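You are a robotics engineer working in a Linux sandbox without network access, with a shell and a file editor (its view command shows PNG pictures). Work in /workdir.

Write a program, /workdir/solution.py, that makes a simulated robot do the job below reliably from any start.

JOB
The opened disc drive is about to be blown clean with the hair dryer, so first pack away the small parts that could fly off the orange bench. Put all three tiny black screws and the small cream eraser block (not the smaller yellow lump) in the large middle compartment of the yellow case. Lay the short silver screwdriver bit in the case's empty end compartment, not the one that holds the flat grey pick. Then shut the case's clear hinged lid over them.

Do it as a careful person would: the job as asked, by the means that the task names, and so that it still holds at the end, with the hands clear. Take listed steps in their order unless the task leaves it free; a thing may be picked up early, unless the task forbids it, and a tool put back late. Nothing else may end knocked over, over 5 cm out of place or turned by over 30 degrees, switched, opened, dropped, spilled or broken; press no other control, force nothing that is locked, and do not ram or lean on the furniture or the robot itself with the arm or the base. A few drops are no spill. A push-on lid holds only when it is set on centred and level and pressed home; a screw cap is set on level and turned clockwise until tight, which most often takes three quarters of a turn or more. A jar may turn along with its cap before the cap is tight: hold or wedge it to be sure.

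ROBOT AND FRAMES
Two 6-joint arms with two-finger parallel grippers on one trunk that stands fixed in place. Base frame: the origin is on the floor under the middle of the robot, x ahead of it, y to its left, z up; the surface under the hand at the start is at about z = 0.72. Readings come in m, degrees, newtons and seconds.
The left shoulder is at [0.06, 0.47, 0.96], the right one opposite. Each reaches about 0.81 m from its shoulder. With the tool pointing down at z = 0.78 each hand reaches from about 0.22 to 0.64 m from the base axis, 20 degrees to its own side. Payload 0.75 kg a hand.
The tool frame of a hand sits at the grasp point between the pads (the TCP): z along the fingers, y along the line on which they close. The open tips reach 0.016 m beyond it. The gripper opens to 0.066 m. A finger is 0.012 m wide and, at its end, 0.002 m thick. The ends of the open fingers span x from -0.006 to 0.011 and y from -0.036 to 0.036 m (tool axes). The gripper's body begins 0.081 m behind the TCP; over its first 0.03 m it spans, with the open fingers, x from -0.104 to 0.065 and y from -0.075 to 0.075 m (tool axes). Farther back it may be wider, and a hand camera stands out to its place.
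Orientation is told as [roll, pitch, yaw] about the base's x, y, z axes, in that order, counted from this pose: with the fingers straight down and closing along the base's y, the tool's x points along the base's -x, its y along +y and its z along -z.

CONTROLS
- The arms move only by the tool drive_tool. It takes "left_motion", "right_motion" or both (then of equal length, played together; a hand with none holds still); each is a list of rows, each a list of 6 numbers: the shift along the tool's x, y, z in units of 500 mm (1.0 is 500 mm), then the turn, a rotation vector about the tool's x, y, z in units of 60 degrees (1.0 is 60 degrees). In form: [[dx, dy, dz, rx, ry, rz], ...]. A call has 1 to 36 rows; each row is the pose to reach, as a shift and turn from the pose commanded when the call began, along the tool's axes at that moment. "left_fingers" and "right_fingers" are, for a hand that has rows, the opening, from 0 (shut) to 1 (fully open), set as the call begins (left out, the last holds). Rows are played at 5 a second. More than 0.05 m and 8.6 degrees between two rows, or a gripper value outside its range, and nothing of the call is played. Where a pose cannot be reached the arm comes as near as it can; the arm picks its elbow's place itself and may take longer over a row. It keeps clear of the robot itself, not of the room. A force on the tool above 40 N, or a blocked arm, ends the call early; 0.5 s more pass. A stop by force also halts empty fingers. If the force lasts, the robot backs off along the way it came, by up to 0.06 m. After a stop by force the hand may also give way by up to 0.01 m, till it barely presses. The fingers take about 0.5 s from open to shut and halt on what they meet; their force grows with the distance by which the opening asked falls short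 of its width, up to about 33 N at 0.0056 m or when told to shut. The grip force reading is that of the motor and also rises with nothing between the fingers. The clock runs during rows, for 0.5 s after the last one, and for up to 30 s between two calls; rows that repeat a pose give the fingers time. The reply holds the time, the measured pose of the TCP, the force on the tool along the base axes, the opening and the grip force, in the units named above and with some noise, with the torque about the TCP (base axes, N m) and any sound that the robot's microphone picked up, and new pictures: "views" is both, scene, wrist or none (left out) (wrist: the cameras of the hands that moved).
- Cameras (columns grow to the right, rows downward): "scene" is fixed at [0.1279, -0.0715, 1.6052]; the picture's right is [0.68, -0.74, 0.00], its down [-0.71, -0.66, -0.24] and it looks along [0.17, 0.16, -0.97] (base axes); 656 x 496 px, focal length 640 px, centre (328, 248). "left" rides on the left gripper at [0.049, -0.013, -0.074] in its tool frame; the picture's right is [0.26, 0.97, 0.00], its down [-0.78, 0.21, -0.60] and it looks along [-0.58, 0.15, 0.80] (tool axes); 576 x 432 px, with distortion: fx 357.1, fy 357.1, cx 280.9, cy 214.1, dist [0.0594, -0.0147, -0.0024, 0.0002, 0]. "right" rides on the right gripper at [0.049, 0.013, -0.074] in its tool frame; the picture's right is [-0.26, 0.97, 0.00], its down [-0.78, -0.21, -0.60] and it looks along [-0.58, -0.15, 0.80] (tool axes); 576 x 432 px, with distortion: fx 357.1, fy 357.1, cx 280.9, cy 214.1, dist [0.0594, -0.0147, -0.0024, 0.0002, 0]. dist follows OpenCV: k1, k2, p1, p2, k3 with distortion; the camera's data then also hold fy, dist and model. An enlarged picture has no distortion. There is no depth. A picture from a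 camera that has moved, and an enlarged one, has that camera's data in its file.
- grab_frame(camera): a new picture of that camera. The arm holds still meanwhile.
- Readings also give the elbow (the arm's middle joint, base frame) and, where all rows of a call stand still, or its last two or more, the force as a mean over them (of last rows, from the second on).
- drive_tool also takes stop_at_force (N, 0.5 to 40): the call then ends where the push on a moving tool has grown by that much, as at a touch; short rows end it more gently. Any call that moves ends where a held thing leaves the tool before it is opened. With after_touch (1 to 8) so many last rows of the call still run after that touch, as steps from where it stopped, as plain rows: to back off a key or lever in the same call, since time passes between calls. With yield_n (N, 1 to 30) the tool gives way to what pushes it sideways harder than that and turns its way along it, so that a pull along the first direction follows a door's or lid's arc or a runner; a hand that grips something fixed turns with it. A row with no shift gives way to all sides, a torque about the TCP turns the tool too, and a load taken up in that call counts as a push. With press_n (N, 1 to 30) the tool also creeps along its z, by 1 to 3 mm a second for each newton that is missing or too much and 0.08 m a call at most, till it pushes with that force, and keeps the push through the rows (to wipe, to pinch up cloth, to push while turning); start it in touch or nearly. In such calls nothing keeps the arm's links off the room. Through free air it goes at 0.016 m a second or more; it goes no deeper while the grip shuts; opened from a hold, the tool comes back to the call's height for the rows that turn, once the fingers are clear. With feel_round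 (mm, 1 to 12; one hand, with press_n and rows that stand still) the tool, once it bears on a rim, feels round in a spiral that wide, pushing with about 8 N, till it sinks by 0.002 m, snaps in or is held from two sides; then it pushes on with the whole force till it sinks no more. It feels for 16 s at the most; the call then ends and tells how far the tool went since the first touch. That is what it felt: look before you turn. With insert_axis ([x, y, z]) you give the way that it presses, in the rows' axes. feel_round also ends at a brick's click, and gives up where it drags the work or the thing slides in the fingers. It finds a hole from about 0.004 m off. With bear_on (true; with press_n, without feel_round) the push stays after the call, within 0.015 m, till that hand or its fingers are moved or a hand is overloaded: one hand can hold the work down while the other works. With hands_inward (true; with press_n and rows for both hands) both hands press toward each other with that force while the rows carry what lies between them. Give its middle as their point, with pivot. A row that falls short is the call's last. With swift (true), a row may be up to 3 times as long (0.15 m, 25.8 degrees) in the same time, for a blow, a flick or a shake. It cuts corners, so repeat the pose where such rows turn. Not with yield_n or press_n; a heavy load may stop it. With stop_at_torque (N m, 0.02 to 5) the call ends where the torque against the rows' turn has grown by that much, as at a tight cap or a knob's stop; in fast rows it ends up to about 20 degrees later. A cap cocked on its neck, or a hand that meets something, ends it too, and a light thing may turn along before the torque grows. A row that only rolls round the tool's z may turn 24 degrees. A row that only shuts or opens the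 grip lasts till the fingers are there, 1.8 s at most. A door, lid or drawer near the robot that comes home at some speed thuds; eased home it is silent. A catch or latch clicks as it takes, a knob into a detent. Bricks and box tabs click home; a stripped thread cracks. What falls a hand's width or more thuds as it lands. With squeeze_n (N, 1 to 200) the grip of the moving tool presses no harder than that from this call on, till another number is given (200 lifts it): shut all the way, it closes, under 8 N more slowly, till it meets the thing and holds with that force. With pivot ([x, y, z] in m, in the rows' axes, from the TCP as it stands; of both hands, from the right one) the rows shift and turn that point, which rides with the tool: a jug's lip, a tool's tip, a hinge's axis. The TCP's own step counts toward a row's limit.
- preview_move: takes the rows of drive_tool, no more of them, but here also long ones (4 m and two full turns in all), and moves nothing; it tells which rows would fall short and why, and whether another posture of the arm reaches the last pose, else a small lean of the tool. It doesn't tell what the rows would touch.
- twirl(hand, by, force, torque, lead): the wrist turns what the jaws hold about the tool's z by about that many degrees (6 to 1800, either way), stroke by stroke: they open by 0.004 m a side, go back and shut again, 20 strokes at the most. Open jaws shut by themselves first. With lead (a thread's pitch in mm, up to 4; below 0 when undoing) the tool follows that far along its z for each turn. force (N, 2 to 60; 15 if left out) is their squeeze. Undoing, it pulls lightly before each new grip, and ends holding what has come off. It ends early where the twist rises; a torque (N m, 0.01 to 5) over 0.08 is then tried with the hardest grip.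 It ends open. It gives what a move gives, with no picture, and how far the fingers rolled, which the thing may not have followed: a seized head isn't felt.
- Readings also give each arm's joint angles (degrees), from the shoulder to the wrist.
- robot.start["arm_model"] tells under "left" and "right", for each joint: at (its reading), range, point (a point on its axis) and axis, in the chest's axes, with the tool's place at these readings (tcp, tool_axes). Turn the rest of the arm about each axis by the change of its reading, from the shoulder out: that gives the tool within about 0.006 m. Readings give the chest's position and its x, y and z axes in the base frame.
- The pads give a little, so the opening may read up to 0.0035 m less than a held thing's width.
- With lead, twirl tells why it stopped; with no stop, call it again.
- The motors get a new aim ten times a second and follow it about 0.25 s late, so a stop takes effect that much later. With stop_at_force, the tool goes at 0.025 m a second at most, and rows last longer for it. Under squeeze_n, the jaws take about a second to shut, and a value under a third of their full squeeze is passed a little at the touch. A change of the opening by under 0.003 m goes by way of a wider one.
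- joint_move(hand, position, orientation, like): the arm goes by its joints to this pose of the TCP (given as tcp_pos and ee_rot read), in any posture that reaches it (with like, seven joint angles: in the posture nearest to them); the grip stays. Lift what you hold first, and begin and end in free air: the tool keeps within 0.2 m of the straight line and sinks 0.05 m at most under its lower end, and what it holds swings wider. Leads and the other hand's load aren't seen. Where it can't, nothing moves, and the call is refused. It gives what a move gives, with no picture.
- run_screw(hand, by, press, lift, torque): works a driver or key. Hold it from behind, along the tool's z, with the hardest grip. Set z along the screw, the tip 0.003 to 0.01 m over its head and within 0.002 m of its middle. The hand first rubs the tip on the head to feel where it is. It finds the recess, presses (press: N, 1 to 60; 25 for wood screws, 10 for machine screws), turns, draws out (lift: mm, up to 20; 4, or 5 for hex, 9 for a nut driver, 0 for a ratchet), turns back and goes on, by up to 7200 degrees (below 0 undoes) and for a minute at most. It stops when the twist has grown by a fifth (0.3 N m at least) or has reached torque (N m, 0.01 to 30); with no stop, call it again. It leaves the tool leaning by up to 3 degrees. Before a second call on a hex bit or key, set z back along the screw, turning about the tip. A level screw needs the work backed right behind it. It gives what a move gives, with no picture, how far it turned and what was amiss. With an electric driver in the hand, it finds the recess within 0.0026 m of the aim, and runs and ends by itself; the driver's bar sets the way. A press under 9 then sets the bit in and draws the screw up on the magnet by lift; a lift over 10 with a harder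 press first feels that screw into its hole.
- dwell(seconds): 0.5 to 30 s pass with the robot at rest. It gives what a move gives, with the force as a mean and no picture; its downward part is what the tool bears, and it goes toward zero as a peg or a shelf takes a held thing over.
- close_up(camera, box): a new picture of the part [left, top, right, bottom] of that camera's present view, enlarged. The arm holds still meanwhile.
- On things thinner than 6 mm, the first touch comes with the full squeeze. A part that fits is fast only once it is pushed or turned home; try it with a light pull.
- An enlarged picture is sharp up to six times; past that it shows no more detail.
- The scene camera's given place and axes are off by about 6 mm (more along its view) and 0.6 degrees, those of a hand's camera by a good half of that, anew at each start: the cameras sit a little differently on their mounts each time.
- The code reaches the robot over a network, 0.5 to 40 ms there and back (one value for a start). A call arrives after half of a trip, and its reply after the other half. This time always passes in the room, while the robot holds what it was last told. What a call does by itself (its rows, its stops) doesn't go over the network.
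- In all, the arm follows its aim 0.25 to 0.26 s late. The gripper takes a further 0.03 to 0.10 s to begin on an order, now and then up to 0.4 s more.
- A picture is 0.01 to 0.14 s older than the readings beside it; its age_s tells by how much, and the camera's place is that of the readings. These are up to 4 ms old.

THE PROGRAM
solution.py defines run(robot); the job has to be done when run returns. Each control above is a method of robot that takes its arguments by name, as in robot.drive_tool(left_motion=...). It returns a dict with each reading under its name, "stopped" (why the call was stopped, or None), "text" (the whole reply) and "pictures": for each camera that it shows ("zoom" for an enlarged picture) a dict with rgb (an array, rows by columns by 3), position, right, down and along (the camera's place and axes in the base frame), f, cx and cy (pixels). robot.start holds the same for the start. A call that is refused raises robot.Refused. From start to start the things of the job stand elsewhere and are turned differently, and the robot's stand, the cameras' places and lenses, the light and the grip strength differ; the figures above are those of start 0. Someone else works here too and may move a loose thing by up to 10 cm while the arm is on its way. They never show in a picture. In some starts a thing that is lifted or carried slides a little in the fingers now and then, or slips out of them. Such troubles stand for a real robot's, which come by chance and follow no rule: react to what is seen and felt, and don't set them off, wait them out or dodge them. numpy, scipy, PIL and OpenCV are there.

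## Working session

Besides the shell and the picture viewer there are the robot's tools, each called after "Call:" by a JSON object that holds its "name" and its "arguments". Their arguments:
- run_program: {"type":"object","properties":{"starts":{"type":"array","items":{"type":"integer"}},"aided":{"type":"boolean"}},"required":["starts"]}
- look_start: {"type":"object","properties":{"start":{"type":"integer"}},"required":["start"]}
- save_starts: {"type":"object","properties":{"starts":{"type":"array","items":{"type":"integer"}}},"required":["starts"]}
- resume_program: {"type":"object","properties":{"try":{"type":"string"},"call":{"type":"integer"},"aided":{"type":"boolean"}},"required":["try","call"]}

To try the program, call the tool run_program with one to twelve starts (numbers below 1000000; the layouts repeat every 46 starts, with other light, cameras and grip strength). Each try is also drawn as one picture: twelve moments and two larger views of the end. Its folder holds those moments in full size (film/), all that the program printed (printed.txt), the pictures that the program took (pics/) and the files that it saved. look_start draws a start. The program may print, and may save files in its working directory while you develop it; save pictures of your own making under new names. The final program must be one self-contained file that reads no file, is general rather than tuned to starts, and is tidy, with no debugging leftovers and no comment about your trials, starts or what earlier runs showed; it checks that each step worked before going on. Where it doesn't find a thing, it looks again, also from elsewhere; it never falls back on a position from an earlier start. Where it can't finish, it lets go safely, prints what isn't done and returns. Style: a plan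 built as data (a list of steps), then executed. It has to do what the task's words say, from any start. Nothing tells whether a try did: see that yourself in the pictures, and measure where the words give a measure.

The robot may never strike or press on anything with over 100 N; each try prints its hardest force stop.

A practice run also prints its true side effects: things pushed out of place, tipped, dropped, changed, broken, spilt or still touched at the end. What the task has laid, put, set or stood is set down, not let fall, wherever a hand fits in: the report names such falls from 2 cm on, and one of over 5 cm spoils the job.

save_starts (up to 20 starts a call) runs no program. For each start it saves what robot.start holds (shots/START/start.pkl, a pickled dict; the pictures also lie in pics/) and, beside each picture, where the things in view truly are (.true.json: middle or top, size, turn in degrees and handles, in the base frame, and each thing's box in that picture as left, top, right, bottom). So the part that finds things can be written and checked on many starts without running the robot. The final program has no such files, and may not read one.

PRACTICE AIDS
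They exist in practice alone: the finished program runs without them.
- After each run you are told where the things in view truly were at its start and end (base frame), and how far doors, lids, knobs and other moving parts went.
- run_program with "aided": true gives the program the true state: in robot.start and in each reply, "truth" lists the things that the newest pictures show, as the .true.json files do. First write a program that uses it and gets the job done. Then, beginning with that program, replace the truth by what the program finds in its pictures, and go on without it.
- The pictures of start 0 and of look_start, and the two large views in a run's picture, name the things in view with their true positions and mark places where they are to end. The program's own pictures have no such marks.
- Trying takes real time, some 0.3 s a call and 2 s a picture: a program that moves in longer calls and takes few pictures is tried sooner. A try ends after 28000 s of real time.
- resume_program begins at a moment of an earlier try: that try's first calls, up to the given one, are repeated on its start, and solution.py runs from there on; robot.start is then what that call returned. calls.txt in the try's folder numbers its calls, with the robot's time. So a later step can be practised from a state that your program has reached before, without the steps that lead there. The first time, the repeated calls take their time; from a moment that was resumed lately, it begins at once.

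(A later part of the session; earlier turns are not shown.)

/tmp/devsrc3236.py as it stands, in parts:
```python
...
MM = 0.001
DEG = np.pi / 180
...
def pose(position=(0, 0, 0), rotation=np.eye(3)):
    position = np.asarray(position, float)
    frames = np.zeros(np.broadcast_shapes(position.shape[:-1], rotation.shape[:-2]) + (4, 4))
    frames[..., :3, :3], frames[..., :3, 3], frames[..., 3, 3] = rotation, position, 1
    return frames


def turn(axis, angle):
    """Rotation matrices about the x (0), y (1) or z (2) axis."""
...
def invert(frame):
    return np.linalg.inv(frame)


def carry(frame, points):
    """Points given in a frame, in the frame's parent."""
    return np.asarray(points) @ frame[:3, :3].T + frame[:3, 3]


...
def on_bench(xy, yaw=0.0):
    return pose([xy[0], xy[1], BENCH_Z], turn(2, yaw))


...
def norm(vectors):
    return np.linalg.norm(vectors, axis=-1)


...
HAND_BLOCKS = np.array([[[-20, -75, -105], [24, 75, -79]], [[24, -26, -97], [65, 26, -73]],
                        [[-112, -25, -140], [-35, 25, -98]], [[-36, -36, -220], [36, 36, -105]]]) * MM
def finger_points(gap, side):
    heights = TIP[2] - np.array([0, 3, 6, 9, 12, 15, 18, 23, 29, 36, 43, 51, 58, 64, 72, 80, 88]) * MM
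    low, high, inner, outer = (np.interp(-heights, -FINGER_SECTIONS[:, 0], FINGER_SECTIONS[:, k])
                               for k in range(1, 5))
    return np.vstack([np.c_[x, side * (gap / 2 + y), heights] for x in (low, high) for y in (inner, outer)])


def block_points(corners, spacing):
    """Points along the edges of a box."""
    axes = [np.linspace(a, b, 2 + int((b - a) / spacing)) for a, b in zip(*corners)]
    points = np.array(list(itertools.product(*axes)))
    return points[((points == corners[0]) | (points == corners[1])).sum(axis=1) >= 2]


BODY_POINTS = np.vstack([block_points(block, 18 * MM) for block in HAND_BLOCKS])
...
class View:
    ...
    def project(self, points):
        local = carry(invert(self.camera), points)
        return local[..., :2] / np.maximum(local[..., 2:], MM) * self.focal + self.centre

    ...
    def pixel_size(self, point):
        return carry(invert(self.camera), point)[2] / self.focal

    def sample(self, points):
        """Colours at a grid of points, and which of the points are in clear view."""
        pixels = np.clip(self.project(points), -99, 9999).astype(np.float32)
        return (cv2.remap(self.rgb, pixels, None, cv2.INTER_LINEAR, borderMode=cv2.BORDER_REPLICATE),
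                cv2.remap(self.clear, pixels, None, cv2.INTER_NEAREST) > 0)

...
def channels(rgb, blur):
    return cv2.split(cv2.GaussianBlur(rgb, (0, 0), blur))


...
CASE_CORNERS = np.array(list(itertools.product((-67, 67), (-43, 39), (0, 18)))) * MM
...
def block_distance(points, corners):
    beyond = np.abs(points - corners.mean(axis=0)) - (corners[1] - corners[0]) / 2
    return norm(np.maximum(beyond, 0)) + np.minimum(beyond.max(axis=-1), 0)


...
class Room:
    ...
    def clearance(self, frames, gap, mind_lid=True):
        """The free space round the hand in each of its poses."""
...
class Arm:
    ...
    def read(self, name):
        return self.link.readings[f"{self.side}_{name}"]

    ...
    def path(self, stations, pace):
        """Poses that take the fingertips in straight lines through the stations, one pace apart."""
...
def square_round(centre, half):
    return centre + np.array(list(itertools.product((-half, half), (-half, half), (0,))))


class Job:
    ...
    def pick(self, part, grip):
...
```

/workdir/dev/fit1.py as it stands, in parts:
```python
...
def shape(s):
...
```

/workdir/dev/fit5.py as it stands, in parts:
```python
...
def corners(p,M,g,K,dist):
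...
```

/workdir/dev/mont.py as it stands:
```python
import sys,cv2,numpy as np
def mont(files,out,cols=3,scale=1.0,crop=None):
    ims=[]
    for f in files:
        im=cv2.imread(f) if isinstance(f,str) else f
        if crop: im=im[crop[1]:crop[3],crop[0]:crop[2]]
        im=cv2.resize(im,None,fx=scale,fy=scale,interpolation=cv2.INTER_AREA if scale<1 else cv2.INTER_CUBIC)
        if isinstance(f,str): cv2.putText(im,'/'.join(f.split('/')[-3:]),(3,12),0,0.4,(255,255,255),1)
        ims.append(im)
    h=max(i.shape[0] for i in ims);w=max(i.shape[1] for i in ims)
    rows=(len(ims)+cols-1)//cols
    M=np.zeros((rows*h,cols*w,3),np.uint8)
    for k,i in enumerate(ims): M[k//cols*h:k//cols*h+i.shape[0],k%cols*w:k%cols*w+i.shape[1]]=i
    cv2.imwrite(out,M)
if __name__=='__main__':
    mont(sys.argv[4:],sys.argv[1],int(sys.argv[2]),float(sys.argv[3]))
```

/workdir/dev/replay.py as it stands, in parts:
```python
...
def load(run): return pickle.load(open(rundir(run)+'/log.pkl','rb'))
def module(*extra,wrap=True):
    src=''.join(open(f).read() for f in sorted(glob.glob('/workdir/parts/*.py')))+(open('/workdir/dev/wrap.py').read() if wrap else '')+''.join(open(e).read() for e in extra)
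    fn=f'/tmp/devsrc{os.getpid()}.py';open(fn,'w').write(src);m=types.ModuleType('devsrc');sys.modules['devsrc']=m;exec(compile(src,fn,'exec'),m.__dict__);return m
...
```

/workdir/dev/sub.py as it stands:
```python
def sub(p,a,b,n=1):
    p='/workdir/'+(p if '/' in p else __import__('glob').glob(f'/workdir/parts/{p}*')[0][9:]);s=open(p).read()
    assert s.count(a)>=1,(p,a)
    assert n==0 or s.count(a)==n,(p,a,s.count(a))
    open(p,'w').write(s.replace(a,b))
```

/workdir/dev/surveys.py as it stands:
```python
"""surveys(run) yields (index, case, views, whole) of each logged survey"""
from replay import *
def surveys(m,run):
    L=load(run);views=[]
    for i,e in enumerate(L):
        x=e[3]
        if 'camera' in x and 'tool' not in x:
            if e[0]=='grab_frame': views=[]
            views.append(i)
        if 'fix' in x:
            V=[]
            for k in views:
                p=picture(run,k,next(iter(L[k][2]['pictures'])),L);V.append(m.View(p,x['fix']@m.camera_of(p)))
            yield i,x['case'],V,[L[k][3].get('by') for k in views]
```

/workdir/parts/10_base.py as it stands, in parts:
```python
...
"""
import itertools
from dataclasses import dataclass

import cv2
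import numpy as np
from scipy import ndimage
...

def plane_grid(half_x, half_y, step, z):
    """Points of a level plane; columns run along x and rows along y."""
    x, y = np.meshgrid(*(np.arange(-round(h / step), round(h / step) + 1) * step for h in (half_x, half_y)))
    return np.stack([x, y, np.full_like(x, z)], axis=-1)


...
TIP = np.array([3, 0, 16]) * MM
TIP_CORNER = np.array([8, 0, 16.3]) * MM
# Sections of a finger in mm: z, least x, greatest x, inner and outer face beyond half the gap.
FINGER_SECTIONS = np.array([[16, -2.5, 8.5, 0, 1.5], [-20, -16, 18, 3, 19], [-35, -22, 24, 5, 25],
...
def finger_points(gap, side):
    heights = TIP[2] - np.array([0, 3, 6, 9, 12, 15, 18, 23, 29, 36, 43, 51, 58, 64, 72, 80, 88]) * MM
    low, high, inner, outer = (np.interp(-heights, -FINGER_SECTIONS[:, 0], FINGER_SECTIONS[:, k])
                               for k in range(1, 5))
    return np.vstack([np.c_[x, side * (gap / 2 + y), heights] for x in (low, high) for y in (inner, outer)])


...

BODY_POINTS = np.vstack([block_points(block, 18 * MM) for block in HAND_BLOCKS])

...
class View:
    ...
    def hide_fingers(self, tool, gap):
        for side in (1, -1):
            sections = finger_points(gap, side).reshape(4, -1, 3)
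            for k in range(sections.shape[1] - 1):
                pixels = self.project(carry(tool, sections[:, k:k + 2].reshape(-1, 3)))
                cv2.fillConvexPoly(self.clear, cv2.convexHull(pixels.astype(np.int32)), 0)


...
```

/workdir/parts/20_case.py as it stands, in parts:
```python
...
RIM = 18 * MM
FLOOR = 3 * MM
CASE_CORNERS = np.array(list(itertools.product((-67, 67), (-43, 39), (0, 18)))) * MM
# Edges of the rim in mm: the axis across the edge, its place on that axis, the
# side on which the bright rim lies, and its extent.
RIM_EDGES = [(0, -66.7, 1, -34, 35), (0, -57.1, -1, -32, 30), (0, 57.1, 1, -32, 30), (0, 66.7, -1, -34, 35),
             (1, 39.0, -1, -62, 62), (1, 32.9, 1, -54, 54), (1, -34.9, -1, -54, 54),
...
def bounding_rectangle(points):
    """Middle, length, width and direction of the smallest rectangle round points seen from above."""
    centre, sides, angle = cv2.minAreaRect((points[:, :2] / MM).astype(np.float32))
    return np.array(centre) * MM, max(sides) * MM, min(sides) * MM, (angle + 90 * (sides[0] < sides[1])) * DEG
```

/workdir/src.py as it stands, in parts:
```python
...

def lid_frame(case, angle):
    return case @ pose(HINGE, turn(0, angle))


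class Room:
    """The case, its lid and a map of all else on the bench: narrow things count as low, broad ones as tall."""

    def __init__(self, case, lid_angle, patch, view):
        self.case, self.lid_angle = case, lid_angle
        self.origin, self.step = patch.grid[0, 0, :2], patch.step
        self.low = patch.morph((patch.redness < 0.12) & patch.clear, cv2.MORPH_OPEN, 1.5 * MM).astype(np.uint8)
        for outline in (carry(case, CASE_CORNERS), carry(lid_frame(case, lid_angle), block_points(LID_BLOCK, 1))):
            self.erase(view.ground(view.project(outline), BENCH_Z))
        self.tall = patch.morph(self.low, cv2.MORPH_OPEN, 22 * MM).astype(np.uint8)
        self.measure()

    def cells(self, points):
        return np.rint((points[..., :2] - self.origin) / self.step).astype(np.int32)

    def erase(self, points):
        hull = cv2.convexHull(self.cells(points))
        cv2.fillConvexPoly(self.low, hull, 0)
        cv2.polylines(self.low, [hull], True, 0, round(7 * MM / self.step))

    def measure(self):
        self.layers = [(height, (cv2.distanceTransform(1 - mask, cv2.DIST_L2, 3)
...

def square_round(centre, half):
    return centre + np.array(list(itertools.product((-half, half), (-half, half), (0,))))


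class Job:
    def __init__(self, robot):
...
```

```bash
cd /workdir && cp -r parts /tmp/parts_old && python - <<'E'
import sys,re;sys.path.insert(0,'dev')
from sub import sub
sub('10','import itertools\nfrom dataclasses import dataclass\n','import itertools\nfrom contextlib import suppress\nfrom dataclasses import dataclass\nfrom typing import Callable\n')
sub('10','TIP_CORNER = np.array([8, 0, 16.3]) * MM\n','')
sub('10','''    return np.vstack([np.c_[x, side * (gap / 2 + y), heights] for x in (low, high) for y in (inner, outer)])''',
'''    lines = [*itertools.product((low, high), (inner, outer)), ((low + high) / 2, outer)]
    return np.vstack([np.c_[x, side * (gap / 2 + y), heights] for x, y in lines])''')
sub('10','reshape(4, -1, 3)','reshape(5, -1, 3)')
sub('10','block_points(block, 18 * MM)','block_points(block, 16 * MM)')
sub('10','''def plane_grid(''','''def square_round(centre, half):
    return centre + np.array(list(itertools.product((-half, half), (-half, half), (0,))))


def plane_grid(''')
sub('20','''FLOOR = 3 * MM
''','''FLOOR = 3 * MM
DIVIDERS = np.array([-35.5, 23.5]) * MM
HINGE = np.array([0, -41, 17]) * MM
LID_BLOCK = np.array([[-57, 0, -2], [57, 80, 3]]) * MM
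''')
s=open('parts/20_case.py').read().rstrip('\n')+'''


def lid_frame(case, angle):
    return case @ pose(HINGE, turn(0, angle))


def lid_corners(case, *angles):
    return np.vstack([carry(lid_frame(case, angle), block_points(LID_BLOCK, 1)) for angle in angles])


def measure_lid(view, case):
    """The angle at which the pale edges of the clear lid show best."""
    cells = MM / view.pixel_size(case[:3, 3])
    blue = np.log(cv2.GaussianBlur(view.rgb[..., 2], (0, 0), 0.4 * cells) + 25)
    lines = ndimage.maximum_filter(ndimage.white_tophat(blue, round(5 * cells)), round(2 * cells))
    sides = [[x, y, 1] for x in (-56, 56) for y in range(10, 76, 2)]
    outline = np.array(sides + [[x, 77, 1] for x in range(-56, 57, 2)]) * MM
    angles = np.arange(181) * DEG
    pixels = np.array([view.project(carry(lid_frame(case, angle), outline)) for angle in angles])
    strength = ndimage.map_coordinates(lines, [pixels[..., 1], pixels[..., 0]], order=1)
    return angles[np.tanh(strength / 0.3).mean(axis=1).argmax()]


'''
open('parts/20_case.py','w').write(s)
E
cat > parts/30_parts.py <<'E'
# ---------------------------------------------------------------- the small parts

PART_HEIGHT = 7 * MM


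@dataclass(frozen=True)
class Kind:
    name: str
    count: int
    length: float
    width: float
    squeeze: float


SCREW = Kind("screw", 3, 4.5 * MM, 4.5 * MM, 12)
ERASER = Kind("eraser", 1, 26 * MM, 12 * MM, 12)
BIT = Kind("bit", 1, 40 * MM, 7 * MM, 15)


@dataclass(eq=False)
class Part:
    kind: Kind
    centre: np.ndarray
    yaw: float
    in_case: bool
    doubt: float

    @property
    def level(self):
        return self.centre[2] - PART_HEIGHT / 2

    def matches(self, other):
        return self.kind is other.kind and norm(self.centre - other.centre) < self.kind.length / 2 + 4 * MM


class Patch:
    """The orange bench or the case's yellow floor, drawn from above out of one or more views."""

    def __init__(self, views, frame, half_x, half_y, step, in_case=False):
        self.step, self.in_case = step, in_case
        self.grid = carry(frame, plane_grid(half_x, half_y, step, PART_HEIGHT / 2 + FLOOR * in_case))
        self.rgb, self.clear = views[0].sample(self.grid)
        for view in views[1:]:
            rgb, clear = view.sample(self.grid)
            self.rgb[clear] = rgb[clear]
            self.clear |= clear
        self.red, green, blue = channels(self.rgb, 0.35 * MM / step)
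        weak = blue if in_case else green
        self.tint = (self.red - weak) / (self.red + weak + 50)

    def morph(self, image, operation, size):
        cells = round(size / self.step) | 1
        return cv2.morphologyEx(image.astype(np.float32), operation, np.ones((cells, cells), np.uint8))

    def bare_share(self, cells, distance):
        """How much of a ring round a blob has the colour of the surface."""
        reach = round(distance / self.step)
        window = tuple(slice(max(index.min() - reach, 0), index.max() + reach + 1) for index in cells)
        outside = np.ones(self.tint[window].shape, np.uint8)
        hull = cv2.convexHull(np.c_[cells[1] - window[1].start, cells[0] - window[0].start].astype(np.int32))
        away = ndimage.distance_transform_edt(cv2.fillConvexPoly(outside, hull, 0))
        ring = self.tint[window][(np.rint(away) == reach) & self.clear[window]]
        return np.mean(ring > max(0.4 * np.median(ring), 0.1)) if len(ring) else 0.0

    def blobs(self, mask):
        """Cells and bounding rectangles of the small blobs of a mask that are wholly in view and lie apart."""
        labels, _ = ndimage.label(mask | ~self.clear, np.ones((3, 3)))
        for cells in ndimage.value_indices(labels, ignore_value=0).values():
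            if (5 * MM ** 2 < len(cells[0]) * self.step ** 2 < 700 * MM ** 2 and self.clear[cells].all()
                    and (self.in_case or self.bare_share(cells, 2 * MM) > 0.8)):
                yield cells, *bounding_rectangle(self.grid[cells])

    def part(self, kind, cells, xy, yaw, doubt):
        clutter = 1 if self.in_case else 1 - self.bare_share(cells, 12 * MM)
        return Part(kind, np.r_[xy, self.grid[0, 0, 2]], yaw, self.in_case, doubt + clutter)

    def screws(self):
        shade = self.red / np.maximum(self.morph(self.red, cv2.MORPH_CLOSE, 10 * MM), 1)
        grey = self.tint < np.maximum(0.6 * self.morph(self.tint, cv2.MORPH_CLOSE, 10 * MM), 0.12)
        for cells, xy, length, width, yaw in self.blobs((shade < 0.55) & grey & (self.tint < 0.22)):
            black = np.sum((shade[cells] < 0.42) & (self.tint[cells] < 0.13)) * self.step ** 2
            if length < 14 * MM and 2 * MM < width < 7.5 * MM and black > 3 * MM ** 2:
                yield self.part(SCREW, cells, xy, yaw, shade[cells].min())

    def pale_parts(self):
        pale = self.tint < np.maximum(0.5 * self.morph(self.tint, cv2.MORPH_CLOSE, 25 * MM), 0.08)
        for cells, xy, length, width, yaw in self.blobs(pale):
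            if 22 * MM < length < 35 * MM and 10 * MM < width < 22 * MM:
                yield self.part(ERASER, cells, xy, yaw, abs(length / ERASER.length - 1))
            elif 25 * MM < length < 47 * MM and 2 * MM < width < 11 * MM:
                yield self.part(BIT, cells, xy, yaw, abs(length / BIT.length - 1))

    def parts(self):
        return [*self.screws(), *self.pale_parts()]


def compartment(case, point):
    """0 for the empty end, 1 for the middle and 2 for the end with the pick."""
    return int(np.searchsorted(DIVIDERS, carry(invert(case), point)[0]))


def contents(view, case):
    """The parts in the case, without the pick, which is as big as the eraser."""
    return [part for part in Patch([view], case, 57 * MM, 34 * MM, 0.25 * MM, in_case=True).parts()
            if part.kind is SCREW or compartment(case, part.centre) < 2]


E
cat > /tmp/a.py <<'E'
import sys;sys.path.insert(0,'dev')
from surveys import *
np.set_printoptions(precision=2,suppress=True,linewidth=200)
m=module(wrap=False);ims=[]
f=lambda P,F=np.eye(4):[(p.kind.name,*np.rint(m.carry(m.invert(F),p.centre)[:2]*1000).astype(int).tolist(),round(float(p.doubt),2)) for p in P]
for run in ('010*','012_start3','012_start41'):
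  for i,case,V,by in surveys(m,run):
    P=m.Patch(V[2:],m.on_bench(m.WORK_MIDDLE),*m.WORK_HALF,.0005)
    print(run,i,f(P.parts()),'\n    IN',f(m.contents(V[1],case),case),'lid',round(m.measure_lid(V[1],case)/m.DEG))
  L=load(run)
  for i,e in enumerate(L):
    x=e[3]
    if x.get('by')=='find_again' and 'centre' in x:
        P=m.Patch([view(m,run,i,L)],m.on_bench(x['centre']),.05,.05,.0002);print('   hand',i,x['kind'],f(P.parts(),m.on_bench(x['centre'])))
    if x.get('by') in('calibrate','lid') and x.get('gap',0)>.06 and 'camera' in x and i>300: print('   hand in',i,f(m.contents(view(m,run,i,L),x['case']),x['case']))
E
python /tmp/a.py
```

```text
010* 12 [('screw', 283, -143, 0.19), ('screw', 274, 7, 0.17), ('bit', 237, 58, 0.0), ('eraser', 306, 94, 0.01)] 
    IN [] lid 110
010* 197 [('screw', 527, 110, 0.72)] 
    IN [] lid 110
   hand 27 screw [('screw', 0, 0, 0.19)]
   hand 80 screw [('screw', 0, 0, 0.18)]
   hand 107 screw [('screw', 0, 0, 0.19)]
   hand 128 eraser [('eraser', 0, 0, 0.04)]
   hand 164 bit [('bit', 0, 0, 0.02)]
012_start3 12 [('screw', 486, 12, 0.21), ('screw', 310, 30, 0.2), ('screw', 376, 134, 0.15), ('bit', 325, 12, 0.02), ('bit', 434, 88, 0.15), ('eraser', 484, 117, 0.09), ('eraser', 301, 183, 0.04)] 
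    IN [] lid 108
012_start3 255 [('screw', 485, 12, 0.17), ('screw', 400, 56, 0.34), ('screw', 480, 94, 0.3), ('screw', 460, 100, 0.26), ('eraser', 465, 49, 0.13), ('bit', 425, 92, 0.01)] 
    IN [('eraser', -13, -26, 1.03), ('bit', -44, -6, 1.01)] lid 108
012_start3 318 [('screw', 485, 12, 0.17), ('screw', 480, 97, 0.4), ('screw', 461, 104, 0.43)] 
    IN [('screw', 29, -4, 1.24), ('eraser', -13, -27, 1.03), ('bit', -45, -6, 1.02)] lid 0
   hand 36 screw [('screw', 0, 0, 0.16)]
   hand 95 screw [('screw', 0, 0, 0.23)]
   hand 142 screw [('screw', 0, 0, 0.18)]
   hand 183 eraser [('eraser', 0, 0, 0.06)]
   hand 212 bit [('bit', 0, 0, 0.0)]
   hand in 302 [('screw', 32, -9, 1.23), ('bit', -12, -29, 1.23)]
   hand in 305 [('bit', -12, -27, 1.17), ('eraser', 23, 16, 1.29), ('bit', -55, 21, 1.34)]
   hand in 307 [('screw', 21, 7, 1.38), ('bit', -9, -29, 1.18)]
012_start41 12 [('screw', 529, -51, 0.62), ('bit', 271, 16, 0.02), ('eraser', 556, 44, 0.3), ('eraser', 392, 48, 0.05), ('bit', 521, 226, 0.82), ('bit', 501, 234, 0.37)] 
    IN [] lid 63
   hand 34 screw [('screw', 0, 0, 0.14)]
   hand 81 screw [('screw', 0, 0, 0.12)]
   hand 111 screw []
   hand 137 eraser [('eraser', 0, 0, 0.05)]
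   hand 143 bit [('bit', 0, 0, 0.0)]
```

```bash
cd /workdir && cat > /tmp/b.py <<'E'
import sys;sys.path.insert(0,'dev')
from surveys import *
from mont import mont
m=module(wrap=False);ims=[]
def tile(P,c,r,n=80):
    sh=P.red/np.maximum(P.morph(P.red,cv2.MORPH_CLOSE,.01),1)
    g=lambda a:cv2.resize(cv2.getRectSubPix(a,(n,n),(int(c),int(r))),(200,200),interpolation=0)
    cm=lambda a:cv2.applyColorMap(np.clip(a*255,0,255).astype(np.uint8),cv2.COLORMAP_JET)
    w=(slice(r-5,r+6),slice(c-5,c+6));print(P.tint[w].min().round(2),np.median(P.tint[r-20:r+20,c-20:c+20]).round(2),sh[w].min().round(2),P.rgb[r,c].round())
    return np.vstack([g(P.rgb[...,::-1].astype(np.uint8)),g(cm(P.tint/.6)),g(cm(sh))])
for run,pts in (('010*',[(312,223),(527,110)]),('012_start41',[(351,33),(499,-176),(529,-51),(501,234)])):
    i,case,V,by=next(surveys(m,run))
    P=m.Patch(V[2:],m.on_bench(m.WORK_MIDDLE),*m.WORK_HALF,.0005)
    for p in pts: ims.append(tile(P,*np.rint((np.array(p)/1000-P.grid[0,0,:2])/P.step).astype(int)))
for run in ('010*','012_start3'):
    i,case,V,by=list(surveys(m,run))[1];P=m.Patch([V[1]],case,.057,.057,.00025,True);ims.append(tile(P,228,228,400))
mont(ims,'view/a.png',8,1.15)
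E
python /tmp/b.py
```

```text
0.08 0.34 0.19 [45. 23. 14.]
0.04 0.13 0.33 [40. 25. 24.]
0.09 0.35 0.18 [48. 33. 25.]
0.1 0.32 0.19 [36. 17.  9.]
0.11 0.12 0.28 [59. 42.  5.]
0.06 0.16 0.3 [32. 24. 22.]
0.26 0.35 0.6 [174. 142.  77.]
0.53 0.6 0.57 [151. 110.  19.]
```

View /workdir/view/a.png

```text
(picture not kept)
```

```bash
cd /workdir && cat > parts/30_parts.py <<'E'
# ---------------------------------------------------------------- the small parts

PART_HEIGHT = 7 * MM
EMPTY_END, MIDDLE = 0, 1


@dataclass(frozen=True)
class Kind:
    """A kind of part, with its compartment and a spot for each piece (x and y in mm, turn in degrees)."""
    name: str
    length: float
    width: float
    squeeze: float
    compartment: int
    spots: tuple


SCREW = Kind("screw", 4.5 * MM, 4.5 * MM, 14, MIDDLE, ((11, 19, 0), (0, 19, 0), (11, -18, 0)))
ERASER = Kind("eraser", 26 * MM, 12 * MM, 14, MIDDLE, ((-13, -19, 0),))
BIT = Kind("bit", 40 * MM, 7 * MM, 18, EMPTY_END, ((-46.5, -1, 90),))


@dataclass(eq=False)
class Part:
    kind: Kind
    centre: np.ndarray
    yaw: float
    in_case: bool
    doubt: float
    packed: bool = False

    def matches(self, other):
        return self.kind is other.kind and norm(self.centre - other.centre) < self.kind.length / 2 + 4 * MM


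def without_doubles(parts):
    return [part for k, part in enumerate(parts) if not any(part.matches(other) for other in parts[:k])]


class Patch:
    """The orange bench or the case's yellow floor, drawn from above out of one or more views."""

    def __init__(self, views, frame, half_x, half_y, step, in_case=False):
        self.step, self.in_case = step, in_case
        self.grid = carry(frame, plane_grid(half_x, half_y, step, PART_HEIGHT / 2 + FLOOR * in_case))
        rgb, self.clear = views[0].sample(self.grid)
        for view in views[1:]:
            more, clear = view.sample(self.grid)
            rgb[clear] = more[clear]
            self.clear |= clear
        self.red, green, blue = channels(rgb, 0.35 * MM / step)
        weak = blue if in_case else green
        self.tint = (self.red - weak) / (self.red + weak + 50)

    def morph(self, image, operation, size):
        cells = round(size / self.step) | 1
        return cv2.morphologyEx(image.astype(np.float32), operation, np.ones((cells, cells), np.uint8))

    def surface_tint(self, size):
        return 0.6 if self.in_case else self.morph(self.tint, cv2.MORPH_CLOSE, size)

    def bare_share(self, cells, distance):
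        """How much of a ring round a blob is bare bench, which looks paler where it gleams."""
        reach = round(distance / self.step)
        window = tuple(slice(max(index.min() - reach, 0), index.max() + reach + 1) for index in cells)
        hull = cv2.convexHull(np.c_[cells[1] - window[1].start, cells[0] - window[0].start].astype(np.int32))
        away = ndimage.distance_transform_edt(cv2.fillConvexPoly(np.ones_like(self.red[window], np.uint8), hull, 0))
        ring = (np.rint(away) == reach) & self.clear[window]
        bare = self.tint[window][ring] > np.interp(self.red[window][ring], (170, 230), (0.18, 0.1))
        return bare.sum() / max(ring.sum(), 1)

    def blobs(self, mask):
        """Cells and bounding rectangles of the small blobs of a mask that are wholly in view and lie apart."""
        labels, _ = ndimage.label(mask | ~self.clear, np.ones((3, 3)))
        for cells in ndimage.value_indices(labels, ignore_value=0).values():
            if (5 * MM ** 2 < len(cells[0]) * self.step ** 2 < 700 * MM ** 2 and self.clear[cells].all()
                    and (self.in_case or self.bare_share(cells, 3 * MM) > 0.75)):
                yield cells, *bounding_rectangle(self.grid[cells])

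    def part(self, kind, cells, xy, yaw, doubt):
        clutter = 1 if self.in_case else 1 - self.bare_share(cells, 12 * MM)
        return Part(kind, np.r_[xy, self.grid[0, 0, 2]], yaw, self.in_case, doubt + clutter)

    def screws(self):
        shade = self.red / np.maximum(self.morph(self.red, cv2.MORPH_CLOSE, 10 * MM), 1)
        black = (shade < 0.52) & (self.tint < 0.63 * self.surface_tint(10 * MM))
        for cells, xy, length, width, yaw in self.blobs(black):
            if length < 14 * MM and 2 * MM < width < 7.5 * MM and shade[cells].min() < 0.4:
                yield self.part(SCREW, cells, xy, yaw, shade[cells].min())

    def pale_parts(self):
        surface = self.surface_tint(25 * MM)
        for share in (0.5, 0.3, 0.15) if self.in_case else (0.5,):
            for cells, xy, length, width, yaw in self.blobs(self.tint < np.maximum(share * surface, 0.08)):
                if 22 * MM < length < 35 * MM and 10 * MM < width < 22 * MM:
                    yield self.part(ERASER, cells, xy, yaw, abs(length / ERASER.length - 1))
                elif 25 * MM < length < 47 * MM and 2 * MM < width < 11 * MM:
                    yield self.part(BIT, cells, xy, yaw, abs(length / BIT.length - 1))

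    def parts(self):
        return without_doubles([*self.screws(), *self.pale_parts()])


def parts_beside(patch, case):
    return [part for part in patch.parts()
            if block_distance(carry(invert(case), part.centre), CASE_CORNERS[[0, -1]]) > 0]


def parts_inside(view, case):
    """The parts that lie in their compartments, and screws that lie in another one."""
    parts = Patch([view], case, 57 * MM, 34 * MM, 0.25 * MM, in_case=True).parts()
    for part in parts:
        part.packed = np.searchsorted(DIVIDERS, carry(invert(case), part.centre)[0]) == part.kind.compartment
    return [part for part in parts if part.packed or part.kind is SCREW]


E
python - <<'E'
import sys,re;sys.path.insert(0,'dev')
from sub import sub
sub('40','''HINGE = np.array([0, -41, 17]) * MM
LID_BLOCK = np.array([[-57, 0, -2], [57, 80, 3]]) * MM
''','')
bd='''def block_distance(points, corners):
    beyond = np.abs(points - corners.mean(axis=0)) - (corners[1] - corners[0]) / 2
    return norm(np.maximum(beyond, 0)) + np.minimum(beyond.max(axis=-1), 0)


'''
sub('40',bd,'')
sub('40','''def lid_frame(case, angle):
    return case @ pose(HINGE, turn(0, angle))


''','')
sub('10','BODY_POINTS = np.vstack([block_points(block, 16 * MM) for block in HAND_BLOCKS])\n',bd+'''BODY_POINTS = np.vstack([block_points(block, 16 * MM) for block in HAND_BLOCKS])


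def hand_points(gap):
    return np.vstack([finger_points(gap, 1), finger_points(gap, -1), BODY_POINTS])
''')
sub('40','patch.redness','patch.tint')
sub('40','def clearance(self, frames, gap, mind_lid=True):','def clearance(self, frames, gap):')
sub('40','shape = np.vstack([finger_points(gap, 1), finger_points(gap, -1), BODY_POINTS])','shape = hand_points(gap)')
sub('40','''        if mind_lid:
            in_lid = carry(invert(lid_frame(self.case, self.lid_angle)), points)
            spaces.append(block_distance(in_lid, LID_BLOCK) - 2 * MM)
''','''        in_lid = carry(invert(lid_frame(self.case, self.lid_angle)), points)
        spaces.append(block_distance(in_lid, LID_BLOCK) - 3 * MM)
''')
sub('40','        return free.min(axis=-1)','        return (free - 5 * MM * (shape[:, 2] < -70 * MM)).min(axis=-1)')
E
sed -i 's/f(P.parts()),/f(m.parts_beside(P,case)),/; s/m.contents/m.parts_inside/g' /tmp/a.py; python /tmp/a.py
```

```text
010* 12 [('screw', 283, -143, 0.19), ('screw', 274, 7, 0.17), ('screw', 312, 223, 0.19), ('screw', 613, 294, 0.57), ('bit', 237, 58, 0.0), ('eraser', 306, 94, 0.01)] 
    IN [('screw', 23, -31, 1.39)] lid 110
010* 197 [('screw', 613, 294, 0.57)] 
    IN [('screw', -51, -30, 1.39), ('screw', 22, -31, 1.4), ('screw', 9, -14, 1.16), ('screw', 9, 14, 1.24), ('screw', 46, 30, 1.22), ('bit', -47, -16, 1.04), ('eraser', -15, -24, 1.27)] lid 110
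   hand 27 screw [('screw', 0, 0, 0.19)]
   hand 80 screw [('screw', 0, 0, 0.18)]
   hand 107 screw [('screw', 0, 0, 0.19)]
   hand 128 eraser [('eraser', 0, 0, 0.05)]
   hand 164 bit [('bit', 0, 0, 0.02)]
012_start3 12 [('screw', 486, 12, 0.22), ('screw', 310, 30, 0.2), ('screw', 376, 134, 0.15), ('bit', 325, 12, 0.02), ('eraser', 301, 183, 0.04)] 
    IN [] lid 108
012_start3 255 [('screw', 484, 12, 0.17)] 
    IN [('screw', 29, -4, 1.14), ('screw', 19, 13, 1.21), ('eraser', -13, -26, 1.05), ('bit', -44, -6, 1.01)] lid 108
012_start3 318 [('screw', 484, 12, 0.17)] 
    IN [('screw', 29, -4, 1.24), ('screw', 20, 13, 1.28), ('screw', -13, 24, 1.36), ('eraser', -14, -26, 1.09), ('bit', -45, -6, 1.01)] lid 0
   hand 36 screw [('screw', 0, 0, 0.16)]
   hand 95 screw [('screw', 0, 0, 0.23)]
   hand 142 screw [('screw', 0, 0, 0.18)]
   hand 183 eraser [('eraser', 0, 0, 0.06)]
   hand 212 bit [('bit', 0, 0, 0.0)]
   hand in 302 [('screw', 32, -9, 1.23), ('screw', 22, 7, 1.28), ('screw', -53, 18, 1.37), ('bit', -42, -13, 1.02)]
   hand in 305 [('screw', -41, -31, 1.38)]
   hand in 307 [('screw', -23, -30, 1.39), ('screw', 21, 7, 1.38)]
012_start41 12 [('screw', 500, -176, 0.19), ('screw', 322, -30, 0.23), ('screw', 351, 33, 0.18), ('screw', 343, 437, 0.82), ('bit', 271, 16, 0.02), ('eraser', 392, 48, 0.05)] 
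    IN [] lid 63
   hand 34 screw [('screw', 0, 0, 0.14)]
   hand 81 screw [('screw', 0, 0, 0.13)]
   hand 111 screw []
   hand 137 eraser [('eraser', 0, 0, 0.05)]
   hand 143 bit [('bit', 0, 0, 0.0)]
```

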